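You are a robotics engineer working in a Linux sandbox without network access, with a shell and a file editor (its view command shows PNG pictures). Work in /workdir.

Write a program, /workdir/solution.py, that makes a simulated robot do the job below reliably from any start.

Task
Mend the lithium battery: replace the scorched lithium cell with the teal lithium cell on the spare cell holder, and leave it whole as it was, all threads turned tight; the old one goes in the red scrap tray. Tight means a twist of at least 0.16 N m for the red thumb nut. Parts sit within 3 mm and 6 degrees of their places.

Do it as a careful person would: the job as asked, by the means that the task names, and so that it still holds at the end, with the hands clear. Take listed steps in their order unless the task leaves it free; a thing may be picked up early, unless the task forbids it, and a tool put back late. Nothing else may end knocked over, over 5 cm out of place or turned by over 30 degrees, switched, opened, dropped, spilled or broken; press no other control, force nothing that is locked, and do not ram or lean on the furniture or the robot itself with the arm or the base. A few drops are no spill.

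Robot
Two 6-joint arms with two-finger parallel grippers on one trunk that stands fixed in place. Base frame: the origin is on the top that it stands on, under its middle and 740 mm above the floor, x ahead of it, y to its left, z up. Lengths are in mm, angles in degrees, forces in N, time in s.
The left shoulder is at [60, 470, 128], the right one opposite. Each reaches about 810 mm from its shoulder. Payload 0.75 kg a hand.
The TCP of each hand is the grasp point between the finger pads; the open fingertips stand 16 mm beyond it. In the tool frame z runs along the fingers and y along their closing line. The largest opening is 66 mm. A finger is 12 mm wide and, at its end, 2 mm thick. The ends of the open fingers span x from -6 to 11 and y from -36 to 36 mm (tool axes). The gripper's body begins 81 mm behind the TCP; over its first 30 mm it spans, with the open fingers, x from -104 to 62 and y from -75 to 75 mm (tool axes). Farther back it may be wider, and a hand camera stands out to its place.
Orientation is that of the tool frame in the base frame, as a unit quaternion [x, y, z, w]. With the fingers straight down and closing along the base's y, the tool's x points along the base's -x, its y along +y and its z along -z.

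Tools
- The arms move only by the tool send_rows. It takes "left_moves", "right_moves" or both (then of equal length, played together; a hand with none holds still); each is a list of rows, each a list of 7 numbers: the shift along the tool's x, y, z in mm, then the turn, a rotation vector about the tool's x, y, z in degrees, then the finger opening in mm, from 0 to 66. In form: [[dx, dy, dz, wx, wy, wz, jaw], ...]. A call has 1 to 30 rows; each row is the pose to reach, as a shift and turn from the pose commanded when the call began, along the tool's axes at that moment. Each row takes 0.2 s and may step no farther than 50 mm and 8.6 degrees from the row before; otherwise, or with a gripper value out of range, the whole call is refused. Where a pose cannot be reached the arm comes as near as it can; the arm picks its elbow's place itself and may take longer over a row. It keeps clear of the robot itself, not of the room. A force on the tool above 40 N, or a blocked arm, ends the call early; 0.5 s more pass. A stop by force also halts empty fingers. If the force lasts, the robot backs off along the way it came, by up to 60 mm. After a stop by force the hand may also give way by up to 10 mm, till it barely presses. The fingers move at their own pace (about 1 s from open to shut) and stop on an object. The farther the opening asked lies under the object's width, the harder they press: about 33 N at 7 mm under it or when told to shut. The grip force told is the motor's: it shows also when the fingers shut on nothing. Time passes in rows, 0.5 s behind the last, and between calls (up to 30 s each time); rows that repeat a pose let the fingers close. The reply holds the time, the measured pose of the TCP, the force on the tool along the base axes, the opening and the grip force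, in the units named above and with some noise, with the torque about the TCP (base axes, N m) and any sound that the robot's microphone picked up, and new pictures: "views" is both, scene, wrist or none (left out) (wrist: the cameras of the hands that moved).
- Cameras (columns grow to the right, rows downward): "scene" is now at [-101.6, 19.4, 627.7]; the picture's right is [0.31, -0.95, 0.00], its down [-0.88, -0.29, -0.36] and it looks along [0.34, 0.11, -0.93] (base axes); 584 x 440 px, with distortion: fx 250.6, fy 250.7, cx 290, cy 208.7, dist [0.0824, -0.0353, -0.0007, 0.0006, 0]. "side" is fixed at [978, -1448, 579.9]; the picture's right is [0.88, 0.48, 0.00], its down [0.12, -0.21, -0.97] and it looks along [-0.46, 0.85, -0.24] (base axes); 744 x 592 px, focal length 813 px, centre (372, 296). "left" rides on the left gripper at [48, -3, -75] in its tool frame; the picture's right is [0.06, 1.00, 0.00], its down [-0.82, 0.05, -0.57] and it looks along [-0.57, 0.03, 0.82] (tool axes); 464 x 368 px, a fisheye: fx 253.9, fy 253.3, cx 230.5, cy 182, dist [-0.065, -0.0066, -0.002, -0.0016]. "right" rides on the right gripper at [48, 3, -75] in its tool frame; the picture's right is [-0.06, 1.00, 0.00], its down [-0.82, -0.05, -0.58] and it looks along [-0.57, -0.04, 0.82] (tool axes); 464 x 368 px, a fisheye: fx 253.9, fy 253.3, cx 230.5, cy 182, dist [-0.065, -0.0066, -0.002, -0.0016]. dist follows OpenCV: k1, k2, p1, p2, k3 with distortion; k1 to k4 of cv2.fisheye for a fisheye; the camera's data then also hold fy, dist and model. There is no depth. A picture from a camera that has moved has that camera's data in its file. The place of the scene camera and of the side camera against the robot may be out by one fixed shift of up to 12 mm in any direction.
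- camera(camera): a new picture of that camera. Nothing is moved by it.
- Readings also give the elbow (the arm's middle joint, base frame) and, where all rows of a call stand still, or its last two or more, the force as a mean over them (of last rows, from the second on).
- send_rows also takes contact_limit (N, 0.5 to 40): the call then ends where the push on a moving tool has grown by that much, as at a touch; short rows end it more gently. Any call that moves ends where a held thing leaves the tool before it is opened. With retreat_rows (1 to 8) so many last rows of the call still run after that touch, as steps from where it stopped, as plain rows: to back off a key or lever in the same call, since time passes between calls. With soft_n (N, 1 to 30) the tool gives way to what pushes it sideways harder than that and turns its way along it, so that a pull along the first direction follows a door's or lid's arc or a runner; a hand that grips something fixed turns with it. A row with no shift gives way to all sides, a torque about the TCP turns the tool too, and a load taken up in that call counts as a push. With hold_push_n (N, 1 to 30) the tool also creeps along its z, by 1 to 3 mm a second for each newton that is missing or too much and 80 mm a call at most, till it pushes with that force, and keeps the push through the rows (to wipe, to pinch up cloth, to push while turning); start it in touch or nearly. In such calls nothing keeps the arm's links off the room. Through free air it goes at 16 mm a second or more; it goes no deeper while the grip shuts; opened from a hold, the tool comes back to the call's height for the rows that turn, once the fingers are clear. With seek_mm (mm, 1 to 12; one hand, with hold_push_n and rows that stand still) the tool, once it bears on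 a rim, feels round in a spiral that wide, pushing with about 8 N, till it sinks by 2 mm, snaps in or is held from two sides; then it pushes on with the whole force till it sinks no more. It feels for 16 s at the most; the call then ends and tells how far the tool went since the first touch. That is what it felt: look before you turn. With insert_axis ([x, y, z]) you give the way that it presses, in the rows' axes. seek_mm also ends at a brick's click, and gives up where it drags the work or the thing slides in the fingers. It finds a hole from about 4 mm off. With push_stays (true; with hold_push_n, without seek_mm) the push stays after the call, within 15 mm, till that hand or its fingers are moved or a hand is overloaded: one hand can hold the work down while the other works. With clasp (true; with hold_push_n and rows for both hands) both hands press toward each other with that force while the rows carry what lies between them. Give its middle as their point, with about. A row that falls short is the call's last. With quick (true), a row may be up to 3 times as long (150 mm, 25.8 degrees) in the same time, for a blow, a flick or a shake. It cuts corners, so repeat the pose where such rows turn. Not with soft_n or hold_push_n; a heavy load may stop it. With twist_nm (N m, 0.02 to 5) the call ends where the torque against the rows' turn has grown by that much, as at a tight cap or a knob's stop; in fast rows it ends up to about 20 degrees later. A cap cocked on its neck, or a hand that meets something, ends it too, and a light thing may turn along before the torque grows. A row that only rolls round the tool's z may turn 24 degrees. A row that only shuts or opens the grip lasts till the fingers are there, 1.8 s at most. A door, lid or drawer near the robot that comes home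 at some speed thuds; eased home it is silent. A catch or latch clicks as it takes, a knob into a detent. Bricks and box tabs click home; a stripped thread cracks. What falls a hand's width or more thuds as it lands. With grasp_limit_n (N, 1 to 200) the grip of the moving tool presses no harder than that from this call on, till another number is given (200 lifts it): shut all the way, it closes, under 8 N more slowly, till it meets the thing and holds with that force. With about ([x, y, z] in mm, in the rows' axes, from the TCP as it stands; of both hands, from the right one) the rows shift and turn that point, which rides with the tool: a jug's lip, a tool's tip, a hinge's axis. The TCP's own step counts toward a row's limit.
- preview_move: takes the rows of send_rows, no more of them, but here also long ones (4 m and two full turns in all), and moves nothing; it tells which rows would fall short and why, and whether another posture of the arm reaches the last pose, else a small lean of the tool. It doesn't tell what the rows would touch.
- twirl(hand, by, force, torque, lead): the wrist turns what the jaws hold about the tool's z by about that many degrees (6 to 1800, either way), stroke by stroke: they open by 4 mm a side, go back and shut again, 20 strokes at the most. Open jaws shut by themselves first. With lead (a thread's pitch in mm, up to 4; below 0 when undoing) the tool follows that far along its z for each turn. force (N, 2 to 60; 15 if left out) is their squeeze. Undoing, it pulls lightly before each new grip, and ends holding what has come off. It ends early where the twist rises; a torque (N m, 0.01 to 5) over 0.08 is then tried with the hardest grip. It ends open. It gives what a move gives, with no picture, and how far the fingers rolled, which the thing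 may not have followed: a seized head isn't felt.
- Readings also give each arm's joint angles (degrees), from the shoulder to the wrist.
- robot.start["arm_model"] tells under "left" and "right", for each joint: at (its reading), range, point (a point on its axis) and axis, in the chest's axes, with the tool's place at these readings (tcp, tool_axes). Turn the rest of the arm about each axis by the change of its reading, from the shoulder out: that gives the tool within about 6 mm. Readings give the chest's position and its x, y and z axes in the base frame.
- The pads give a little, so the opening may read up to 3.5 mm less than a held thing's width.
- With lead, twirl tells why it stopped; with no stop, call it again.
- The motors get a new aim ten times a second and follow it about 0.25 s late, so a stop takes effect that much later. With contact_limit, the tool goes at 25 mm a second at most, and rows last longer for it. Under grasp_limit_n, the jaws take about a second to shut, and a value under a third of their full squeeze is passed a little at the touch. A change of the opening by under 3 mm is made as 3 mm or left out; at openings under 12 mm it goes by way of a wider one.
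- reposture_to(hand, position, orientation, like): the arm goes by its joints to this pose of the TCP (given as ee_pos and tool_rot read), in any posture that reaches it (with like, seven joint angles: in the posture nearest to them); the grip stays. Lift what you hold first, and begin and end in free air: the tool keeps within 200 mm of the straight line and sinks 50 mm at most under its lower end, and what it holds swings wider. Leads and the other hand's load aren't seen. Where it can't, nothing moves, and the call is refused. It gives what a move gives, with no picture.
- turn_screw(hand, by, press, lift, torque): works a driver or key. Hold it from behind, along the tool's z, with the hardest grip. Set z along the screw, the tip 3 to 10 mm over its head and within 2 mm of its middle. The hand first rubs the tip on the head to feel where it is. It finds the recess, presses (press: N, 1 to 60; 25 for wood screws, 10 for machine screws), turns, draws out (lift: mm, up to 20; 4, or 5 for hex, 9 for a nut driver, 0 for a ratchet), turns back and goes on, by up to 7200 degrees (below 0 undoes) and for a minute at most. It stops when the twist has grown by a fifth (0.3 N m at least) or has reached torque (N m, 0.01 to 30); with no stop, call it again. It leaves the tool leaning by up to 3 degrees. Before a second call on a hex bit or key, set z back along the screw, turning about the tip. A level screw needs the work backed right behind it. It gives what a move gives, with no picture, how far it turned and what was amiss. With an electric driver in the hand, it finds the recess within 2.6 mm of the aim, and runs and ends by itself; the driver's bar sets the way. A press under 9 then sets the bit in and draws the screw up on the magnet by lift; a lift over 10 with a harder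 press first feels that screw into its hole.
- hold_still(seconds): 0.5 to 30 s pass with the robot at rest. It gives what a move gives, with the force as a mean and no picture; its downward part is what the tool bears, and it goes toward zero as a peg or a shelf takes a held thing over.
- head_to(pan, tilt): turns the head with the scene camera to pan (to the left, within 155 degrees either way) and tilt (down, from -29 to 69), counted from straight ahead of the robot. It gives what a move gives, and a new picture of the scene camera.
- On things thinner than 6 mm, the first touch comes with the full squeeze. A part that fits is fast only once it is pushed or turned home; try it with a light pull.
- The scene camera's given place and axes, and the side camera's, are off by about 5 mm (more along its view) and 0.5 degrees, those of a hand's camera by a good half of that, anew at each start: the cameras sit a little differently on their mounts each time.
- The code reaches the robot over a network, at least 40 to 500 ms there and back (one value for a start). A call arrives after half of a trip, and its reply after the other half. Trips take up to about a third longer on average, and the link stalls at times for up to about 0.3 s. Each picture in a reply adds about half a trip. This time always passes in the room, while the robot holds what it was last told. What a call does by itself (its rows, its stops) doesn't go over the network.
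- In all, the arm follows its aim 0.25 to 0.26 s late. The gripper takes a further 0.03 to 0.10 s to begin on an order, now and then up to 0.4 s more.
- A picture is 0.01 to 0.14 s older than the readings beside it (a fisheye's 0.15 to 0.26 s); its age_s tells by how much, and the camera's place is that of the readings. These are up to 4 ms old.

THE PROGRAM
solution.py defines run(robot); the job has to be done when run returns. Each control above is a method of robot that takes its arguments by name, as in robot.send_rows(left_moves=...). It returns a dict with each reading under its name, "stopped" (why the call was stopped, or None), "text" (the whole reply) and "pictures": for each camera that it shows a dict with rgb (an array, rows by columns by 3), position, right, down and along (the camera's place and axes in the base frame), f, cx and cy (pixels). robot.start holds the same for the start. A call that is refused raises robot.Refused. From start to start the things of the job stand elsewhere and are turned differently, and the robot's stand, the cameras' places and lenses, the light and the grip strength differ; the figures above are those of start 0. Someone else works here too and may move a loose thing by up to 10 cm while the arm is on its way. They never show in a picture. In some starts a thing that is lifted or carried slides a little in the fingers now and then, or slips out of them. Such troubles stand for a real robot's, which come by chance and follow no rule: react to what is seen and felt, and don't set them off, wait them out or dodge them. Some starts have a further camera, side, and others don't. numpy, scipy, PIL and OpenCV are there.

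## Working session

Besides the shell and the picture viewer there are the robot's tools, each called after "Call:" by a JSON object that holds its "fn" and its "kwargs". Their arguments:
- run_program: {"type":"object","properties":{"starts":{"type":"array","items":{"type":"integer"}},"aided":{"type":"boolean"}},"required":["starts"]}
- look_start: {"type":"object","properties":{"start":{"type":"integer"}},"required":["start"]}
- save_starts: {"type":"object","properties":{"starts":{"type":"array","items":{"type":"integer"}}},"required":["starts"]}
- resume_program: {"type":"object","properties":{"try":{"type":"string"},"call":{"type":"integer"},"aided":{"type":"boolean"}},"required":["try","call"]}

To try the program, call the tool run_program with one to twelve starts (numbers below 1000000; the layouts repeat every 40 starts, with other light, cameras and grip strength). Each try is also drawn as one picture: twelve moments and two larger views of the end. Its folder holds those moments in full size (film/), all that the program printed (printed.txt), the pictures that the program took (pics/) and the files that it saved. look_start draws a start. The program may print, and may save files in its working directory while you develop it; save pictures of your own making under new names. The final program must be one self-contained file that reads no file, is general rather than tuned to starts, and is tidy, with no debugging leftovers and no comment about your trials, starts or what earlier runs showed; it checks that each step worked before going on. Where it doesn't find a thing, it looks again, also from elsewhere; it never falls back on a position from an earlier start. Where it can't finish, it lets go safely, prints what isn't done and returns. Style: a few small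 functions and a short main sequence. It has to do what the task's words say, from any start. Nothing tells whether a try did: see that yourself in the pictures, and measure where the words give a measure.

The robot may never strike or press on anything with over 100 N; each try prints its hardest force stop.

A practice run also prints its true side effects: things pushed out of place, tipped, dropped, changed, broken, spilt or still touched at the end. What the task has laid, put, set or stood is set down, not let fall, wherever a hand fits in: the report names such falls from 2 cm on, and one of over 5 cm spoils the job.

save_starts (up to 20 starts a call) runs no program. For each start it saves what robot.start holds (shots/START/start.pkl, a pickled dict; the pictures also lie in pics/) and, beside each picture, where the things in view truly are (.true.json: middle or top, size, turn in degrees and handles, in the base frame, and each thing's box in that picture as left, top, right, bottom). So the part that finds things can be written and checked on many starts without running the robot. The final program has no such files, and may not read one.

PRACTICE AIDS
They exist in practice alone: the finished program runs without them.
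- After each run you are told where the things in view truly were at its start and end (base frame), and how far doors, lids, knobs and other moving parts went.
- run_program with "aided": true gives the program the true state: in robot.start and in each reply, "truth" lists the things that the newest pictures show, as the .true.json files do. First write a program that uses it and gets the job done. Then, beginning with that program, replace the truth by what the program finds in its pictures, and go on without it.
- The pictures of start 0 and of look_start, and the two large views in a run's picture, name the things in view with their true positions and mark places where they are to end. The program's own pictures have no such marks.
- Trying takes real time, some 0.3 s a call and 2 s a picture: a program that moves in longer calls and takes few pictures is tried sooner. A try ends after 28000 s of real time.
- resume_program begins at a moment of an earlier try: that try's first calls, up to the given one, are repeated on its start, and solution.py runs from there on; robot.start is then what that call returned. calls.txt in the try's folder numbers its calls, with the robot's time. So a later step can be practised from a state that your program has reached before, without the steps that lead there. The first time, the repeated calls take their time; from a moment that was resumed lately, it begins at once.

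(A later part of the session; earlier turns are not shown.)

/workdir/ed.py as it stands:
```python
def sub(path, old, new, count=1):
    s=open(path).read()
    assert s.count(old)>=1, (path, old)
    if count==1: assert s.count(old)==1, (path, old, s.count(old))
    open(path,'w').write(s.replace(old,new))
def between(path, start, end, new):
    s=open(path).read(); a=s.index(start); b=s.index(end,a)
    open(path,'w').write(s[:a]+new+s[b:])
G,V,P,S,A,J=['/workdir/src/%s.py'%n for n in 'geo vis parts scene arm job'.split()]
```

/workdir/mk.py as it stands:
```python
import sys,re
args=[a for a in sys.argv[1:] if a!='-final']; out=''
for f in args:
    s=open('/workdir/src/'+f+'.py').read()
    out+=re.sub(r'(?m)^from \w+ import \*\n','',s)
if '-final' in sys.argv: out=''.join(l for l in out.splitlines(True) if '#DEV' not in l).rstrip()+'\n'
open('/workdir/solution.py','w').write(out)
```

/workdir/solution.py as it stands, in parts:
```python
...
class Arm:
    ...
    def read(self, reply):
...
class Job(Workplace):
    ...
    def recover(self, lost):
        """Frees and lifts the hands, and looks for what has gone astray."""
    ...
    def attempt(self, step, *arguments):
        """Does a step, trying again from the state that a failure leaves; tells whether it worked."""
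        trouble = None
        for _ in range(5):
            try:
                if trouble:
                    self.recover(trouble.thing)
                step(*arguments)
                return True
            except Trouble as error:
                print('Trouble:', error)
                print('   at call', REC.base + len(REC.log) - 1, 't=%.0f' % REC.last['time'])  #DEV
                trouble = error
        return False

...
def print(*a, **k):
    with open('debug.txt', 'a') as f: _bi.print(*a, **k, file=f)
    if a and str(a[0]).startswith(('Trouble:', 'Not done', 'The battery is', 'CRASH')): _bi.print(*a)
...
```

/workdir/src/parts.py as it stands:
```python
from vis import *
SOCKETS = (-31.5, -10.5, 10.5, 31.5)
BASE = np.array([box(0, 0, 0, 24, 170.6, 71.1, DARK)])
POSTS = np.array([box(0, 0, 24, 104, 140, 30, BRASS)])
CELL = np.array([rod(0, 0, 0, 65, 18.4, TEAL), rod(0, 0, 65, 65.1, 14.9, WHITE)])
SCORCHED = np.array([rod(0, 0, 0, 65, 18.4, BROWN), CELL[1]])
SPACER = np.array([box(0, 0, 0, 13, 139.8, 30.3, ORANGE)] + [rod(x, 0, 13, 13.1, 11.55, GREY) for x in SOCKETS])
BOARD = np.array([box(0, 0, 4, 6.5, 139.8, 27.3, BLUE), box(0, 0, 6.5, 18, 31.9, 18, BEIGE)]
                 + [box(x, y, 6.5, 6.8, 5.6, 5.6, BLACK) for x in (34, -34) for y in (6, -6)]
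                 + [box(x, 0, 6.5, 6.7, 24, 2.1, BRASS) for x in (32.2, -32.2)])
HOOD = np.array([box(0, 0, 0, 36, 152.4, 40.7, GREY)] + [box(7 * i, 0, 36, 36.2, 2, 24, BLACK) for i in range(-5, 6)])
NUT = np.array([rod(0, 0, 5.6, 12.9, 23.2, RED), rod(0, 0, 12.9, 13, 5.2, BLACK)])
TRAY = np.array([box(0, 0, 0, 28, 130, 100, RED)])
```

```bash
cd /workdir && python3 - <<'E'
from ed import *
sub(J, "                    self.recover(trouble.thing)\n", "                    self.recover(getattr(trouble, 'thing', None))\n")
sub(J, "            except Trouble as error:", "            except (Trouble, self.robot.Refused) as error:")
E
python3 mk.py -final geo vis parts scene arm job && python3 -m py_compile solution.py && wc solution.py && python3 - <<'E'
import ast,re,collections
src=open('/workdir/solution.py').read(); t=ast.parse(src)
words=collections.Counter(re.findall(r'[A-Za-z_]\w*',src))
names=set()
for n in ast.walk(t):
    if isinstance(n,(ast.FunctionDef,ast.ClassDef)): names.add(n.name)
    if isinstance(n,ast.Name) and isinstance(n.ctx,ast.Store): names.add(n.id)
    if isinstance(n,ast.Attribute) and isinstance(n.ctx,ast.Store): names.add(n.attr)
    if isinstance(n,ast.arg): names.add(n.arg)
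print('once:',[n for n in names if words[n]==1])
for f in ast.walk(t):
    if isinstance(f,ast.FunctionDef):
        st={n.id for n in ast.walk(f) if isinstance(n,ast.Name) and isinstance(n.ctx,ast.Store)}|{a.arg for a in f.args.args}
        ld={n.id for n in ast.walk(f) if isinstance(n,ast.Name) and isinstance(n.ctx,ast.Load)}
        if st-ld-{'_','self'}: print('unused',f.name,st-ld)
        if f.end_lineno-f.lineno>22: print('long',f.name,f.end_lineno-f.lineno)
L=src.split('\n'); print('wide',[(i+1,len(l)) for i,l in enumerate(L) if len(l)>120])
print([l for l in L if 'REC' in l or 'print(' in l or '#' in l])
E
```

```text
 1235  7935 62135 solution.py
once: ['run']
long insert 25
wide [(163, 125), (188, 129), (330, 129), (337, 131), (351, 123), (399, 123), (417, 121), (498, 145), (549, 131), (597, 128), (598, 125), (630, 121), (635, 129), (648, 129), (675, 121), (686, 132), (692, 125), (711, 124), (804, 136), (805, 129), (865, 122), (867, 129), (899, 123), (902, 133), (911, 133), (1042, 131), (1047, 122), (1048, 121), (1152, 121)]
['# ---------------------------------------------------------------- poses (4 x 4, mm and degrees)', '# ---------------------------------------------------------------- pictures and shapes', '# ---------------------------------------------------------------- the bench from above', '# ---------------------------------------------------------------- the arms', 'PRESS = 6  # Aiming this far below a gripped nut keeps the light battery from turning along.', '# ---------------------------------------------------------------- the things of the job', '# ---------------------------------------------------------------- handling', "            # The board can cling to the hood's sleeves; it comes loose slowly and has to do so on the posts.", '    #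 ------------------------------------------------------------ steps', "                print('Trouble:', error)", "    print('Not done: ' + ', '.join(step[0] for step in todo) if todo else 'The battery is mended.')"]
```

```bash
cd /workdir && awk 'length>120 && !/#DEV/ {print FILENAME":"FNR": "$0}' src/geo.py src/vis.py src/parts.py src/scene.py src/arm.py src/job.py; grep -n -B3 -A3 "^# -----\|^SOCKETS" solution.py | head -70
```

```text
src/vis.py:80:         self.K = np.array([[picture['f'], 0, picture['cx']], [0, picture.get('fy', picture['f']), picture['cy']], [0, 0, 1]])
src/vis.py:105:         values = cv2.remap(self.image if image is None else image, spots, None, cv2.INTER_CUBIC, borderMode=cv2.BORDER_REPLICATE)
src/scene.py:31:         points = solid[1:4] + solid[4:7] * grid(*(np.linspace(-1, 1, int(h / 12) + 2) * (1 - 5 / max(h, 7)) for h in solid[4:7]))
src/scene.py:38:     return [(colour, np.array(points)) for colour, points in groups.items() if points] + [(BENCH, np.c_[around, 0 * around[:, 0]])]
src/scene.py:52:             share = np.mean([np.roll(layers[colour, z], -cell, (0, 1)) for cell, z in zip(cells, points[:, 2].round())], 0)
src/arm.py:11: FINGER_RIM = np.array([[-18, 0, -70], [-2.5, -1, 17], [9, -1, 18], [9, 4, 18], [15, 11, -7], [18, 32, -25], [22, 60, -50]])
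src/arm.py:29:         self.zero, self.limits, points, axes = (np.array(model[key])[JOINTS] for key in ('at', 'range', 'point', 'axis'))
src/arm.py:110:         self.q = angles + np.linalg.lstsq(np.r_[rates * trust[:, None], np.eye(6) * .5], np.r_[gap(told, T) * trust, np.zeros(6)], rcond=None)[0]
src/arm.py:162:         self.read(self.robot.send_rows(**{self.side + '_moves': [[*map(float, row), float(self.jaw)] for row in rows]}, **options))
src/arm.py:212:             height, outward = max(T[2, 3], CLEARANCE + (self.held.grip if self.held else 20)), bearing(T[:2, 3] - self.shoulder)
src/arm.py:213:             return self.within_reach(flat(*T[:2, 3], height, outward + np.clip(wrap(yaw_of(T) - outward), -163, 163)) @ DOWN)
src/arm.py:246:         edges = np.r_[points, points * [1, -1, 1]], np.r_[directions, directions * [-1, 1, -1]], np.full((144, 3), -.577)
src/arm.py:251:         T, match, _ = view.refine(lambda T: edges, prior @ pose(camera), [6, 6, 8, .6, .6, .6], T @ pose(camera), (4, 3, 2, 1.5))
src/arm.py:265:             misses = [root @ to_vector(inv(self.actual(q, x[:8]) @ mount @ T) @ thing) for (q, T, _), root in zip(sights, roots)]
src/job.py:20:         self.name, self.shape, self.seat, self.gates, self.grip, self.width = name, shape, pose(seat), gates, grip, width
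src/job.py:31:         return np.array([rod(0, 0, 0, 65, 17.5, 1.35 * self.shape[0, 7:])] + [rod(0, 0, z, z + .1, 15.5, BENCH) for z in (-.1, 65)])
src/job.py:37:         return [flat(0, 0, self.grip, yaw) @ DOWN for yaw in range(0, 360, 20 if self.round and self.T is not None else 180)]
src/job.py:56:         return np.vstack([BASE] + [shifted(p.shape, p.seat[:3, 3]) for p in self.parts if p.T is None and p is not without])
src/job.py:153:         places = [place for place in grid(range(0, 400, 110), range(-330, 331, 165)) if self.bench.room(np.array([[*place, 200]])) > 90]
src/job.py:154:         if not any(self.confirm(thing, flat(*place)) for place in [last] + sorted(places, key=lambda place: norm(place - last))):
src/job.py:227:             T = view.fit(shape, self.battery.T, raised(self.battery.T, 100), *((12, 4) if sights else (45, 10)), slack)[1]
src/job.py:229:                 tilted = [T @ pose((0, 0, 100), tilt) @ pose((0, 0, -100)) for tilt in grid(span(4.5, 4.5), span(4.5, 4.5), [0])]
src/job.py:264:         """Score and pose of a free place for the part, which these arms reach and the first serves with all the grasps."""
src/job.py:267:         points = np.vstack([grid(span(half[0], half[0] / 6), span(half[1], half[1]), [0])] + [apply(rest @ g, hand) for g in grasps])
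src/job.py:276:         score -= (norm(options - self.battery.T[:3, 3]) / 60 + np.interp(norm(away), [230, 275, 480, 580], [8, 4, 7.5, 15]))[:, None]
src/job.py:412:             return arm.within_reach(self.battery.T @ pose(aside) @ raised(part.seat, OVER_POSTS - part.seat[2, 3]) @ inv(arm.hold))
src/job.py:417:             seats = [flat(*part.seat[:3, 3], yaw - yaw_of(inv(arm.hold))) for yaw in range(0, 360, 20 if is_nut else 180)]
src/job.py:418:             part.seat = max(seats, key=lambda seat: self.rate(arm, self.battery.T @ seat @ inv(arm.hold), -120 * is_nut))
src/job.py:527:             slanted = [pose((25, 0, 11.5), (0, -slant, 0)) @ flat(yaw=spin - yaw_of(inv(arm.hold))) for spin in (0, 180)]
4-from scipy.spatial.transform import Rotation
5-
6-
7:# ---------------------------------------------------------------- poses (4 x 4, mm and degrees)
8-
9-def pose(place=(0, 0, 0), turn=(0, 0, 0)):
10-    T = np.eye(4)
--
82-    return np.arange(-round(half / step), round(half / step) + 1) * step
83-
84-
85:# ---------------------------------------------------------------- pictures and shapes
86-
87-BENCH, GREY, DARK, BLACK = (135, 170, 125), (118, 116, 107), (58, 57, 52), (35, 30, 30)
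88-RED, TEAL, BROWN, WHITE = (205, 60, 48), (56, 170, 150), (65, 45, 35), (225, 220, 210)
--
284-        move = inv(pivot) @ T @ inv(guess) @ pivot
285-        return match, pivot @ flat(*move[:3, 3], yaw_of(move)) @ inv(pivot) @ guess
286-
287:SOCKETS = (-31.5, -10.5, 10.5, 31.5)
288-BASE = np.array([box(0, 0, 0, 24, 170.6, 71.1, DARK)])
289-POSTS = np.array([box(0, 0, 24, 104, 140, 30, BRASS)])
290-CELL = np.array([rod(0, 0, 0, 65, 18.4, TEAL), rod(0, 0, 65, 65.1, 14.9, WHITE)])
--
298-TRAY = np.array([box(0, 0, 0, 28, 130, 100, RED)])
299-
300-
301:# ---------------------------------------------------------------- the bench from above
302-
303-MESH, MAST = 4, 45
304-MAP = grid(np.arange(-260, 561, MESH), np.arange(-560, 561, MESH)).reshape(206, -1, 2)
--
387-        return self.space[tuple(np.moveaxis(cells.astype(int), -1, 0))].min(-1)
388-
389-
390:# ---------------------------------------------------------------- the arms
391-
392-JOINTS, CLEARANCE, TIGHT = [0, 1, 3, 4, 5, 6], 130, .16
393-PRESS = 6  # Aiming this far below a gripped nut keeps the light battery from turning along.
--
654-        return guess @ flat(x[14], x[15], 0, x[16]), np.sqrt(np.mean(miss(x) ** 2))
655-
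656-
657:# ---------------------------------------------------------------- the things of the job
658-
659-BODY = np.r_[grid([-104, -60, -20, 20, 62], [-75, -38, 0, 38, 75], [-81]), grid([62], [0], [-62, -140, -200]),
660-             grid([-130], [-25, 25], [-135])]
--
892-        raise Trouble('the battery is nowhere to be seen')
893-
894-
895:# ---------------------------------------------------------------- handling
896-
897-class Job(Workplace):
898-    def spot(self, arms, part, rest, grasps):
```

```bash
cd /workdir; ls; wc -l src/*.py; awk 'length>120 && !/#DEV/ {print FILENAME":"FNR": "$0}' src/{geo,vis,parts,scene,arm,job}.py; cat mk.py
```

```text
__pycache__
bs.py
calfing2.py
ctx.sh
dims.py
ed.py
lg.py
mk.py
mkres.py
mont.py
old
pics
runs
sc.py
shots
show.py
showtruth.py
solution.py
src
start0
stats.py
t1.py
t10.py
t11.py
t2.py
t3.py
t30.py
t31.py
t32.py
t33.py
t34.py
t4.py
t40.py
t41.py
t42.py
t43.py
t44.py
t45.py
t5.py
t50.py
t51.py
t52.py
t53.py
t54.py
t6.py
t7.py
t8.py
t9.py
tr.py
v
   273 src/arm.py
    39 src/base0.py
    28 src/bundle.py
    45 src/cam.py
    11 src/exp10.py
    33 src/exp11.py
    45 src/exp12.py
    19 src/exp13.py
    16 src/exp14.py
    37 src/exp15.py
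    22 src/exp16.py
    18 src/exp17.py
    28 src/exp2.py
    33 src/exp3.py
    12 src/exp4.py
    16 src/exp5.py
    26 src/exp6.py
    18 src/exp7.py
    21 src/exp8.py
    23 src/exp9.py
    20 src/fit0.py
    80 src/fit1.py
    84 src/geo.py
   615 src/job.py
    25 src/kin0.py
    15 src/parts.py
    86 src/rec.py
     1 src/saved.py
    90 src/scene.py
   204 src/vis.py
  1983 total
src/vis.py:80:         self.K = np.array([[picture['f'], 0, picture['cx']], [0, picture.get('fy', picture['f']), picture['cy']], [0, 0, 1]])
src/vis.py:105:         values = cv2.remap(self.image if image is None else image, spots, None, cv2.INTER_CUBIC, borderMode=cv2.BORDER_REPLICATE)
src/scene.py:31:         points = solid[1:4] + solid[4:7] * grid(*(np.linspace(-1, 1, int(h / 12) + 2) * (1 - 5 / max(h, 7)) for h in solid[4:7]))
src/scene.py:38:     return [(colour, np.array(points)) for colour, points in groups.items() if points] + [(BENCH, np.c_[around, 0 * around[:, 0]])]
src/scene.py:52:             share = np.mean([np.roll(layers[colour, z], -cell, (0, 1)) for cell, z in zip(cells, points[:, 2].round())], 0)
src/arm.py:11: FINGER_RIM = np.array([[-18, 0, -70], [-2.5, -1, 17], [9, -1, 18], [9, 4, 18], [15, 11, -7], [18, 32, -25], [22, 60, -50]])
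src/arm.py:29:         self.zero, self.limits, points, axes = (np.array(model[key])[JOINTS] for key in ('at', 'range', 'point', 'axis'))
src/arm.py:110:         self.q = angles + np.linalg.lstsq(np.r_[rates * trust[:, None], np.eye(6) * .5], np.r_[gap(told, T) * trust, np.zeros(6)], rcond=None)[0]
src/arm.py:162:         self.read(self.robot.send_rows(**{self.side + '_moves': [[*map(float, row), float(self.jaw)] for row in rows]}, **options))
src/arm.py:212:             height, outward = max(T[2, 3], CLEARANCE + (self.held.grip if self.held else 20)), bearing(T[:2, 3] - self.shoulder)
src/arm.py:213:             return self.within_reach(flat(*T[:2, 3], height, outward + np.clip(wrap(yaw_of(T) - outward), -163, 163)) @ DOWN)
src/arm.py:246:         edges = np.r_[points, points * [1, -1, 1]], np.r_[directions, directions * [-1, 1, -1]], np.full((144, 3), -.577)
src/arm.py:251:         T, match, _ = view.refine(lambda T: edges, prior @ pose(camera), [6, 6, 8, .6, .6, .6], T @ pose(camera), (4, 3, 2, 1.5))
src/arm.py:265:             misses = [root @ to_vector(inv(self.actual(q, x[:8]) @ mount @ T) @ thing) for (q, T, _), root in zip(sights, roots)]
src/job.py:20:         self.name, self.shape, self.seat, self.gates, self.grip, self.width = name, shape, pose(seat), gates, grip, width
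src/job.py:31:         return np.array([rod(0, 0, 0, 65, 17.5, 1.35 * self.shape[0, 7:])] + [rod(0, 0, z, z + .1, 15.5, BENCH) for z in (-.1, 65)])
src/job.py:37:         return [flat(0, 0, self.grip, yaw) @ DOWN for yaw in range(0, 360, 20 if self.round and self.T is not None else 180)]
src/job.py:56:         return np.vstack([BASE] + [shifted(p.shape, p.seat[:3, 3]) for p in self.parts if p.T is None and p is not without])
src/job.py:153:         places = [place for place in grid(range(0, 400, 110), range(-330, 331, 165)) if self.bench.room(np.array([[*place, 200]])) > 90]
src/job.py:154:         if not any(self.confirm(thing, flat(*place)) for place in [last] + sorted(places, key=lambda place: norm(place - last))):
src/job.py:227:             T = view.fit(shape, self.battery.T, raised(self.battery.T, 100), *((12, 4) if sights else (45, 10)), slack)[1]
src/job.py:229:                 tilted = [T @ pose((0, 0, 100), tilt) @ pose((0, 0, -100)) for tilt in grid(span(4.5, 4.5), span(4.5, 4.5), [0])]
src/job.py:264:         """Score and pose of a free place for the part, which these arms reach and the first serves with all the grasps."""
src/job.py:267:         points = np.vstack([grid(span(half[0], half[0] / 6), span(half[1], half[1]), [0])] + [apply(rest @ g, hand) for g in grasps])
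src/job.py:276:         score -= (norm(options - self.battery.T[:3, 3]) / 60 + np.interp(norm(away), [230, 275, 480, 580], [8, 4, 7.5, 15]))[:, None]
src/job.py:412:             return arm.within_reach(self.battery.T @ pose(aside) @ raised(part.seat, OVER_POSTS - part.seat[2, 3]) @ inv(arm.hold))
src/job.py:417:             seats = [flat(*part.seat[:3, 3], yaw - yaw_of(inv(arm.hold))) for yaw in range(0, 360, 20 if is_nut else 180)]
src/job.py:418:             part.seat = max(seats, key=lambda seat: self.rate(arm, self.battery.T @ seat @ inv(arm.hold), -120 * is_nut))
src/job.py:527:             slanted = [pose((25, 0, 11.5), (0, -slant, 0)) @ flat(yaw=spin - yaw_of(inv(arm.hold))) for spin in (0, 180)]
import sys,re
args=[a for a in sys.argv[1:] if a!='-final']; out=''
for f in args:
    s=open('/workdir/src/'+f+'.py').read()
    out+=re.sub(r'(?m)^from \w+ import \*\n','',s)
if '-final' in sys.argv: out=''.join(l for l in out.splitlines(True) if '#DEV' not in l).rstrip()+'\n'
open('/workdir/solution.py','w').write(out)
```

```bash
cd /workdir; sed -n 1,420p solution.py
```

```text
import cv2
import numpy as np
from scipy.optimize import least_squares
from scipy.spatial.transform import Rotation


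# ---------------------------------------------------------------- poses (4 x 4, mm and degrees)

def pose(place=(0, 0, 0), turn=(0, 0, 0)):
    T = np.eye(4)
    T[:3, :3] = cv2.Rodrigues(np.radians(np.array(turn, float)))[0]
    T[:3, 3] = place
    return T


def flat(x=0, y=0, z=0, yaw=0):
    return pose((x, y, z), (0, 0, yaw))


def frame(place, axes):
    T = pose(place)
    T[:3, :3] = axes
    return T


def to_pose(v):
    return pose(v[:3], v[3:])


def to_vector(T):
    return np.r_[T[:3, 3], Rotation.from_matrix(T[:3, :3]).as_rotvec(degrees=True)]


def inv(T):
    return frame(-T[:3, :3].T @ T[:3, 3], T[:3, :3].T)


def apply(T, points):
    return np.asarray(points, float) @ T[:3, :3].T + T[:3, 3]


def gap(goal, T):
    """Shift and turn, along the base's axes, that take T to the goal."""
    return to_vector(frame(goal[:3, 3] - T[:3, 3], goal[:3, :3] @ T[:3, :3].T))


def yaw_of(T):
    """The turn about the vertical, by the y axis, which stays level in all poses used here."""
    return np.degrees(np.arctan2(-T[0, 1], T[1, 1]))


def bearing(v):
    return np.degrees(np.arctan2(v[..., 1], v[..., 0]))


def wrap(angle):
    return (angle + 180) % 360 - 180


def best(fits):
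    """The pair of score and pose with the highest score."""
    return max(fits, key=lambda fit: fit[0])


def raised(T, height):
    return pose((0, 0, height)) @ T


def norm(v):
    return np.linalg.norm(v, axis=-1)


def unit(v):
    return v / (norm(v)[..., None] + 1e-9)


def grid(*ranges):
    return np.stack(np.meshgrid(*ranges, indexing='ij'), -1).reshape(-1, len(ranges))


def span(half, step):
    return np.arange(-round(half / step), round(half / step) + 1) * step


# ---------------------------------------------------------------- pictures and shapes

BENCH, GREY, DARK, BLACK = (135, 170, 125), (118, 116, 107), (58, 57, 52), (35, 30, 30)
RED, TEAL, BROWN, WHITE = (205, 60, 48), (56, 170, 150), (65, 45, 35), (225, 220, 210)
ORANGE, BLUE, BRASS, BEIGE = (230, 120, 35), (35, 65, 150), (200, 160, 70), (215, 205, 175)


def box(x, y, z0, z1, length, width, colour):
    return [0, x, y, (z0 + z1) / 2, length / 2, width / 2, (z1 - z0) / 2, *colour]


def rod(x, y, z0, z1, width, colour):
    return [1, *box(x, y, z0, z1, width, width, colour)[1:]]


def shifted(shape, place):
    return shape + np.r_[0, place, np.zeros(6)]


def corners(shape):
    return (shape[:, None, 1:4] + shape[:, None, 4:7] * grid([-1, 1], [-1, 1], [-1, 1])).reshape(-1, 3)


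def cast(shape, T, rays):
    """Distance and colour at which rays from the origin meet a shape placed at T."""
    eye, half = inv(T)[:3, 3] - shape[:, 1:4], shape[:, 4:7]
    d = (rays @ T[:3, :3])[:, None] + 1e-9
    near, far = (-eye - half * np.sign(d)) / d, (-eye + half * np.sign(d)) / d
    a, b = (d[..., :2] ** 2).sum(-1), (d[..., :2] * eye[:, :2]).sum(-1)
    square = b * b - a * ((eye[:, :2] ** 2).sum(-1) - half[:, 0] ** 2)
    root, is_rod = np.sqrt(abs(square)) * np.sign(square), shape[:, 0] > 0
    enter = np.where(is_rod, (-b - root) / a, near[..., :2].max(-1))
    leave = np.where(is_rod, (-b + root) / a, far[..., :2].min(-1))
    depth = np.maximum(enter, near[..., 2])
    depth[(depth > np.minimum(leave, far[..., 2])) | (depth < 0)] = 1e4
    hit = np.arange(len(rays)), depth.argmin(1)
    return depth[hit], shape[hit[1], 7:] * np.where(enter[hit] > near[..., 2][hit], .7, 1)[:, None]


def paint(bodies, rays):
    depth, colour = np.full(len(rays), 9e3), np.tile(np.array(BENCH, float), (len(rays), 1))
    for shape, T in bodies:
        d, c = cast(shape, T, rays)
        colour[d < depth] = c[d < depth]
        depth = np.minimum(depth, d)
    return depth, colour


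def outline(shape, eye):
    """Points on a shape's edges as seen from the eye, and the edges' directions."""
    rows = []
    for solid in shape:
        middle, half = solid[1:4], solid[4:7]
        levels = np.array([[0, 0, 1], [0, 0, -1]])[:2 if half[2] > .3 else 1]
        if solid[0]:
            angles = np.linspace(0, 2 * np.pi, max(12, int(4 * half[0])), endpoint=False)
            ring = np.c_[np.cos(angles), np.sin(angles), 0 * angles]
            rows += [np.c_[middle + (ring + z) * half, np.cross([0, 0, 1], ring)] for z in levels]
            x, y, _ = eye - middle
            angles = np.arctan2(y, x) + np.arccos(min(1, half[0] / np.hypot(x, y))) * np.array([1, -1])
            uprights, lines = np.c_[np.cos(angles), np.sin(angles), 0 * angles], []
        else:
            uprights = np.array([[1, 1, 0], [1, -1, 0], [-1, -1, 0], [-1, 1, 0]])
            lines = [(uprights[i] + z, uprights[i - 1] + z) for z in levels for i in range(4)]
        for a, b in lines + [(c - levels[0], c + levels[0]) for c in uprights]:
            count = int(norm((b - a) * half) / 2.5)
            along = (np.arange(count)[:, None] + .5) / max(count, 1)
            rows.append(np.c_[middle + (a + along * (b - a)) * half, np.tile(unit(b - a), (count, 1))])
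    return np.hsplit(np.vstack(rows), 2)


class View:
    """A picture with its lens; T is the camera's pose and mask the pixels that show the room."""

    def __init__(self, picture, T=None):
        self.rgb = picture['rgb']
        self.image = cv2.GaussianBlur(self.rgb.astype(np.float32), (0, 0), .7)
        self.fisheye, self.dist = picture.get('model') == 'fisheye', np.array(picture.get('dist', np.zeros(5)), float)
        self.K = np.array([[picture['f'], 0, picture['cx']], [0, picture.get('fy', picture['f']), picture['cy']], [0, 0, 1]])
        given = frame(picture['position'], np.c_[picture['right'], picture['down'], picture['along']])
        self.T = given if T is None else T
        self.mask = np.zeros(self.rgb.shape[:2], np.uint8)
        cv2.circle(self.mask, (int(picture['cx']), int(picture['cy'])), 245 if self.fisheye else 999, 1, -1)
        self.mask[:3] = self.mask[-3:] = self.mask[:, :3] = self.mask[:, -3:] = 0

    def pixels(self, points):
        """Where points in the camera's frame appear."""
        k, r = self.dist, norm(points[..., :2]) + 1e-9
        if self.fisheye:
            t = np.arctan2(r, points[..., 2])
            bent = t * np.polyval([*k[::-1], 1], t * t)
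        else:
            t = np.minimum(r / np.maximum(points[..., 2], 1e-3), 1.7)
            bent = t * np.polyval([k[4], k[1], k[0], 1], t * t)
        return points[..., :2] * (bent / r)[..., None] * np.diag(self.K)[:2] + self.K[:2, 2]

    def rays(self, pixels):
        undistort = cv2.fisheye.undistortPoints if self.fisheye else cv2.undistortPoints
        xy = undistort(np.array(pixels, float).reshape(-1, 1, 2), self.K, self.dist)[:, 0]
        return unit(np.c_[xy, np.ones(len(xy))])

    def sample(self, pixels, image=None):
        spots = pixels.reshape(len(pixels), -1, 2).astype(np.float32)
        values = cv2.remap(self.image if image is None else image, spots, None, cv2.INTER_CUBIC, borderMode=cv2.BORDER_REPLICATE)
        return values.reshape(*pixels.shape[:-1], -1)

    def shows(self, pixels):
        column, row = np.clip(np.round(pixels).astype(int), 0, np.array(self.mask.shape[::-1]) - 1).T
        return self.mask[row, column] > 0

    def across(self, T, points, directions):
        """Pixels of edge points and the edges' normals in the picture."""
        pixels = self.pixels(apply(T, points))
        along = unit(self.pixels(apply(T, points + .1 * directions)) - pixels)
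        return pixels, along[:, ::-1] * [-1, 1]

    def edges(self, shape, T, others=()):
        """The visible edge points of a shape at T (camera frame), with the change of colour due across each."""
        points, directions = outline(shape, inv(T)[:3, 3])
        pixels, normals = self.across(T, points, directions)
        seen, bodies = apply(T, points), [(shape, T), *others]
        keep = self.shows(pixels) & (seen[:, 2] > 10)
        keep[keep] = paint(bodies, unit(seen[keep]))[0] > norm(seen[keep]) - .5
        change = np.zeros_like(points)
        if keep.any():
            sides = [paint(bodies, self.rays((pixels + side * normals)[keep]))[1] for side in (1, -1)]
            change[keep] = sides[0] - sides[1]
        change -= .5 * change.mean(1, keepdims=True)
        keep = norm(change) > 15
        return points[keep], directions[keep], unit(change[keep])

    def snap(self, pixels, normals, change, reach):
        """The nearby pixels at which the colour changes as it should, and how clearly (0 to 1)."""
        steps = np.arange(-reach - 1, reach + 1.1, .5)
        profile = (self.sample(pixels[:, None] + normals[:, None] * steps[:, None]) * change[:, None]).sum(-1)
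        slope = profile[:, 2:] - profile[:, :-2]
        a, b, c, steps = slope[:, :-2], slope[:, 1:-1], slope[:, 2:], steps[2:-2]
        peaks = b * (b >= a) * (b >= c)
        peak = np.arange(len(b)), (peaks * np.exp(-.5 * (steps / reach) ** 2)).argmax(1)
        shift = steps[peak[1]] + .25 * np.clip((a - c)[peak] / np.minimum((a - 2 * b + c)[peak], -1e-6), -2, 2)
        return pixels + shift[:, None] * normals, np.clip((peaks[peak] - 3) / 10, 0, 1)

    def search(self, edges, poses, blur):
        """The pose among many whose edges match the picture best."""
        points, directions, change = (a[::len(a) // 150 + 1] for a in edges)
        step = self.across(poses[len(poses) // 2], points, directions)[1] * blur * 1.6
        image, scores = cv2.GaussianBlur(self.image, (0, 0), blur), []
        for some in np.array_split(poses, len(poses) // 2000 + 1):
            pixels = self.pixels(points @ some[:, :3, :3].transpose(0, 2, 1) + some[:, None, :3, 3])
            match = ((self.sample(pixels + step, image) - self.sample(pixels - step, image)) * change).sum(-1)
            scores.append(np.tanh(np.maximum(match, -10) / 40).mean(1))
        return poses[np.concatenate(scores).argmax()]

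    def refine(self, edges_at, prior, slack, T, reaches):
        """Pulls the pose T onto the edges in the picture; gives it, the share of edges met and their weight."""
        v, hold = to_vector(inv(prior) @ T), 1 / np.square(slack)
        for reach in reaches:
            points, directions, change = edges_at(prior @ to_pose(v))
            if len(points) < 12:
                return T, 0, np.diag(hold)
            pixels, normals = self.across(prior @ to_pose(v), points, directions)
            found, clear = self.snap(pixels, normals, change, reach)

            def miss(v):
                return ((self.pixels(apply(prior @ to_pose(v), points)) - found) * normals).sum(1)

            for _ in range(4):
                r = miss(v)
                J = np.stack([miss(v + .01 * e) - r for e in np.eye(6)], 1) / .01
                weighted = J.T * clear / (4 + (8 * r / reach) ** 2)
                v = v - np.linalg.solve(weighted @ J + np.diag(hold), weighted @ r + hold * v)
        return prior @ to_pose(v), np.mean(clear * (abs(miss(v)) < 1)), weighted @ J

    def fit(self, shape, guess, pivot, reach, turn, slack, others=()):
        """Match and pose of a shape that lies within reach and turn of the guess, along the pivot's axes."""
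        to_camera, inside = inv(self.T), inv(pivot) @ guess
        others = [(s, to_camera @ T) for s, T in others]

        def edges_at(T):
            points, directions, change = self.edges(shape, T @ inside, others)
            return apply(inside, points), directions @ inside[:3, :3].T, change

        T = prior = to_camera @ pivot
        for blur in (3, 1.2):
            edges, step = edges_at(T), 1.6 * blur * norm(prior[:3, 3]) / self.K[0, 0]
            if len(edges[0]) < 12:
                return 0, guess
            swing = min(turn, np.degrees(step / abs(edges[0][:, :2]).max())) or 1
            moves = grid(span(reach, step), span(reach, step), [0], span(turn, swing))
            T = self.search(edges, T @ np.array([flat(*move) for move in moves]), blur)
            reach, turn = min(reach, 1.5 * step), min(turn, 1.5 * swing)
        T, match, self.weight = self.refine(edges_at, prior, slack, T, (5, 3, 2, 1.5))
        return match, self.T @ T @ inside

    def settle(self, shape, guess, reach, turn, others=(), rise=2):
        """Match and pose of a shape that rests level, within about rise of the guessed height."""
        points = apply(guess, corners(shape))
        pivot = flat(*points.mean(0)[:2], points[:, 2].max(), yaw_of(guess))
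        match, T = self.fit(shape, guess, pivot, reach, turn, [9 + reach, 9 + reach, rise, .7, .7, .1 + turn], others)
        move = inv(pivot) @ T @ inv(guess) @ pivot
        return match, pivot @ flat(*move[:3, 3], yaw_of(move)) @ inv(pivot) @ guess

SOCKETS = (-31.5, -10.5, 10.5, 31.5)
BASE = np.array([box(0, 0, 0, 24, 170.6, 71.1, DARK)])
POSTS = np.array([box(0, 0, 24, 104, 140, 30, BRASS)])
CELL = np.array([rod(0, 0, 0, 65, 18.4, TEAL), rod(0, 0, 65, 65.1, 14.9, WHITE)])
SCORCHED = np.array([rod(0, 0, 0, 65, 18.4, BROWN), CELL[1]])
SPACER = np.array([box(0, 0, 0, 13, 139.8, 30.3, ORANGE)] + [rod(x, 0, 13, 13.1, 11.55, GREY) for x in SOCKETS])
BOARD = np.array([box(0, 0, 4, 6.5, 139.8, 27.3, BLUE), box(0, 0, 6.5, 18, 31.9, 18, BEIGE)]
                 + [box(x, y, 6.5, 6.8, 5.6, 5.6, BLACK) for x in (34, -34) for y in (6, -6)]
                 + [box(x, 0, 6.5, 6.7, 24, 2.1, BRASS) for x in (32.2, -32.2)])
HOOD = np.array([box(0, 0, 0, 36, 152.4, 40.7, GREY)] + [box(7 * i, 0, 36, 36.2, 2, 24, BLACK) for i in range(-5, 6)])
NUT = np.array([rod(0, 0, 5.6, 12.9, 23.2, RED), rod(0, 0, 12.9, 13, 5.2, BLACK)])
TRAY = np.array([box(0, 0, 0, 28, 130, 100, RED)])


# ---------------------------------------------------------------- the bench from above

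MESH, MAST = 4, 45
MAP = grid(np.arange(-260, 561, MESH), np.arange(-560, 561, MESH)).reshape(206, -1, 2)


def tint(rgb):
    r, g, b = np.moveaxis(np.log(np.maximum(rgb, 0) + 8.), -1, 0)
    return np.stack([r - g, b - g, (r + g + b) / 20], -1)


def likeness(view, colour):
    """How like the colour each pixel is (0 to 1), with the bench as the reference for white."""
    green = -tint(view.image)[..., :2].max(-1)
    low, high = np.percentile(green[view.mask > 0], [75, 95])
    balanced = view.image * BENCH / np.median(view.image[(green > low) & (green < high)], 0)
    scale = norm(tint(colour) - tint(GREY if colour == BENCH else BENCH))
    return np.float32(view.mask * np.clip(1.7 - 2 * norm(tint(balanced) - tint(colour)) / scale, 0, 1))


def from_above(view, image, height):
    points = apply(inv(view.T), np.dstack([MAP, np.full(MAP.shape[:2], height)]))
    return np.clip(view.sample(view.pixels(points), image)[..., 0], 0, 1) * (points[..., 2] > 0)


def marks(shape, rest, ring):
    """Groups of points, each with the colour that shows there when the shape rests on the bench."""
    groups = {}
    for index, solid in enumerate(shape):
        points = solid[1:4] + solid[4:7] * grid(*(np.linspace(-1, 1, int(h / 12) + 2) * (1 - 5 / max(h, 7)) for h in solid[4:7]))
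        above = shape[index + 1:]
        hidden = (abs(points[:, None, :2] - above[:, 1:3]) < above[:, 4:6] + 3).all(-1) & (above[:, 6] > 1)
        if solid[6] > 1:
            groups.setdefault(tuple(solid[7:]), []).extend(apply(rest, points[~hidden.any(1)]))
    half = abs(apply(rest, corners(shape))).max(0)[:2] + ring
    around = np.array([(x, y) for x, y in grid(span(1, .5), span(1, .5)) if max(abs(x), abs(y)) == 1]) * half
    return [(colour, np.array(points)) for colour, points in groups.items() if points] + [(BENCH, np.c_[around, 0 * around[:, 0]])]


def find(view, shape, rest, ring, allowed=1):
    """Score (0 to 1) and likeliest pose of a shape that rests on the bench, by its colours."""
    groups, layers = marks(shape, rest, ring), {}
    for colour, points in groups:
        like = likeness(view, colour)
        layers.update({(colour, z): from_above(view, like, z) for z in set(points[:, 2].round())})
    found = []
    for yaw in range(0, 180, 10):
        score = allowed
        for colour, points in groups:
            cells = np.round(apply(flat(yaw=yaw), points)[:, :2] / MESH).astype(int)
            share = np.mean([np.roll(layers[colour, z], -cell, (0, 1)) for cell, z in zip(cells, points[:, 2].round())], 0)
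            score = score * share ** (1 / len(groups))
        score = cv2.GaussianBlur(score, (0, 0), .8)
        found.append((score.max(), flat(*MAP.reshape(-1, 2)[score.argmax()], 0, yaw) @ rest))
    return best(found)


def distance(mask):
    """How far each cell of the map lies inside the mask; below 0 outside it."""
    inside, outside = (cv2.distanceTransform(np.uint8(m), cv2.DIST_L2, 5) for m in (mask, ~mask))
    return MESH * (inside - outside)


def covered(points):
    """The cells of the map under the hull of the points."""
    cells = np.int32((points[:, :2] - MAP[0, 0]) / MESH + .5)[:, ::-1].copy()
    return cv2.fillConvexPoly(np.zeros(MAP.shape[:2], np.uint8), cv2.convexHull(cells), 1)


class Bench:
    """The free room over the bench; whatever is not known is taken to rise steeply from its outline."""

    def __init__(self, view, bodies):
        bare = np.uint8(cv2.medianBlur(from_above(view, likeness(view, BENCH), 0), 3) > .8)
        known, eye = np.zeros(bare.shape), view.T[:3, 3]
        for points in [apply(T, corners(solid[None])) for shape, T in bodies for solid in shape]:
            bare |= cv2.dilate(covered(eye + (points - eye) * eye[2] / (eye[2] - points[:, 2:])), np.ones((5, 5)))
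            known = np.maximum(known, covered(points) * points[:, 2].max())
        inside = distance(cv2.morphologyEx(bare, cv2.MORPH_OPEN, np.ones((7, 7))) == 0)
        height = np.maximum(known, np.interp(inside, [0, 20, 63], [0, 40, 300]))
        height[norm(MAP) < MAST] = 999
        self.space = np.stack([distance(height <= z) for z in range(0, 300, 5)], -1)

    def room(self, points):
        """How far the nearest of the points is, sideways, from anything that reaches its height."""
        cells = np.clip((points - [*MAP[0, 0], 5]) / [MESH, MESH, 5] + .5, 0, np.array(self.space.shape) - 1)
        return self.space[tuple(np.moveaxis(cells.astype(int), -1, 0))].min(-1)


# ---------------------------------------------------------------- the arms

JOINTS, CLEARANCE, TIGHT = [0, 1, 3, 4, 5, 6], 130, .16
PRESS = 6  # Aiming this far below a gripped nut keeps the light battery from turning along.
MOUNT = {'left': pose((47.6, -2.8, -75.3), (-28.07, -26.44, 83.62)),
         'right': pose((47.5, 2.75, -75.3), (-26.86, -28.52, 90.2))}
FRICTION = np.array([.12, .9, .35, .1, .12, .12])
FINGER_EDGES = np.array([[[-12.8, 0, -50.6], [-2.07, 0, 13.2]], [[-.15, 0, 16.15], [6.5, 0, 16.15]],
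                         [[8.32, 3.6, 14.6], [14.46, 9.81, -10]]])
FINGER_RIM = np.array([[-18, 0, -70], [-2.5, -1, 17], [9, -1, 18], [9, 4, 18], [15, 11, -7], [18, 32, -25], [22, 60, -50]])
DOWN = pose(turn=(0, 180, 0))


class Trouble(Exception):
    """A step that did not work, with the thing that has to be looked for, if any."""

    def __init__(self, message, thing=None):
        super().__init__(message)
        self.thing = thing


class Arm:
    """An arm whose joint errors are learnt from its camera and whose friction is learnt from its readings."""

    def __init__(self, robot, side):
        self.robot, self.side, self.jaw, self.held = robot, side, 66, None
        model, chest = robot.start['arm_model'][side], np.array(robot.start['chest position'])
        self.zero, self.limits, points, axes = (np.array(model[key])[JOINTS] for key in ('at', 'range', 'point', 'axis'))
        self.tool = frame(model['tcp'] + chest, Rotation.from_matrix(np.transpose(model['tool_axes'])).as_matrix())
        self.signs = np.sign([axes[0, 2], 1, 1, 1, 1, axes[5] @ self.tool[:3, 2]])
        self.points, self.axes, self.zero = points + chest, unit(axes) * self.signs[:, None], self.zero * self.signs
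```

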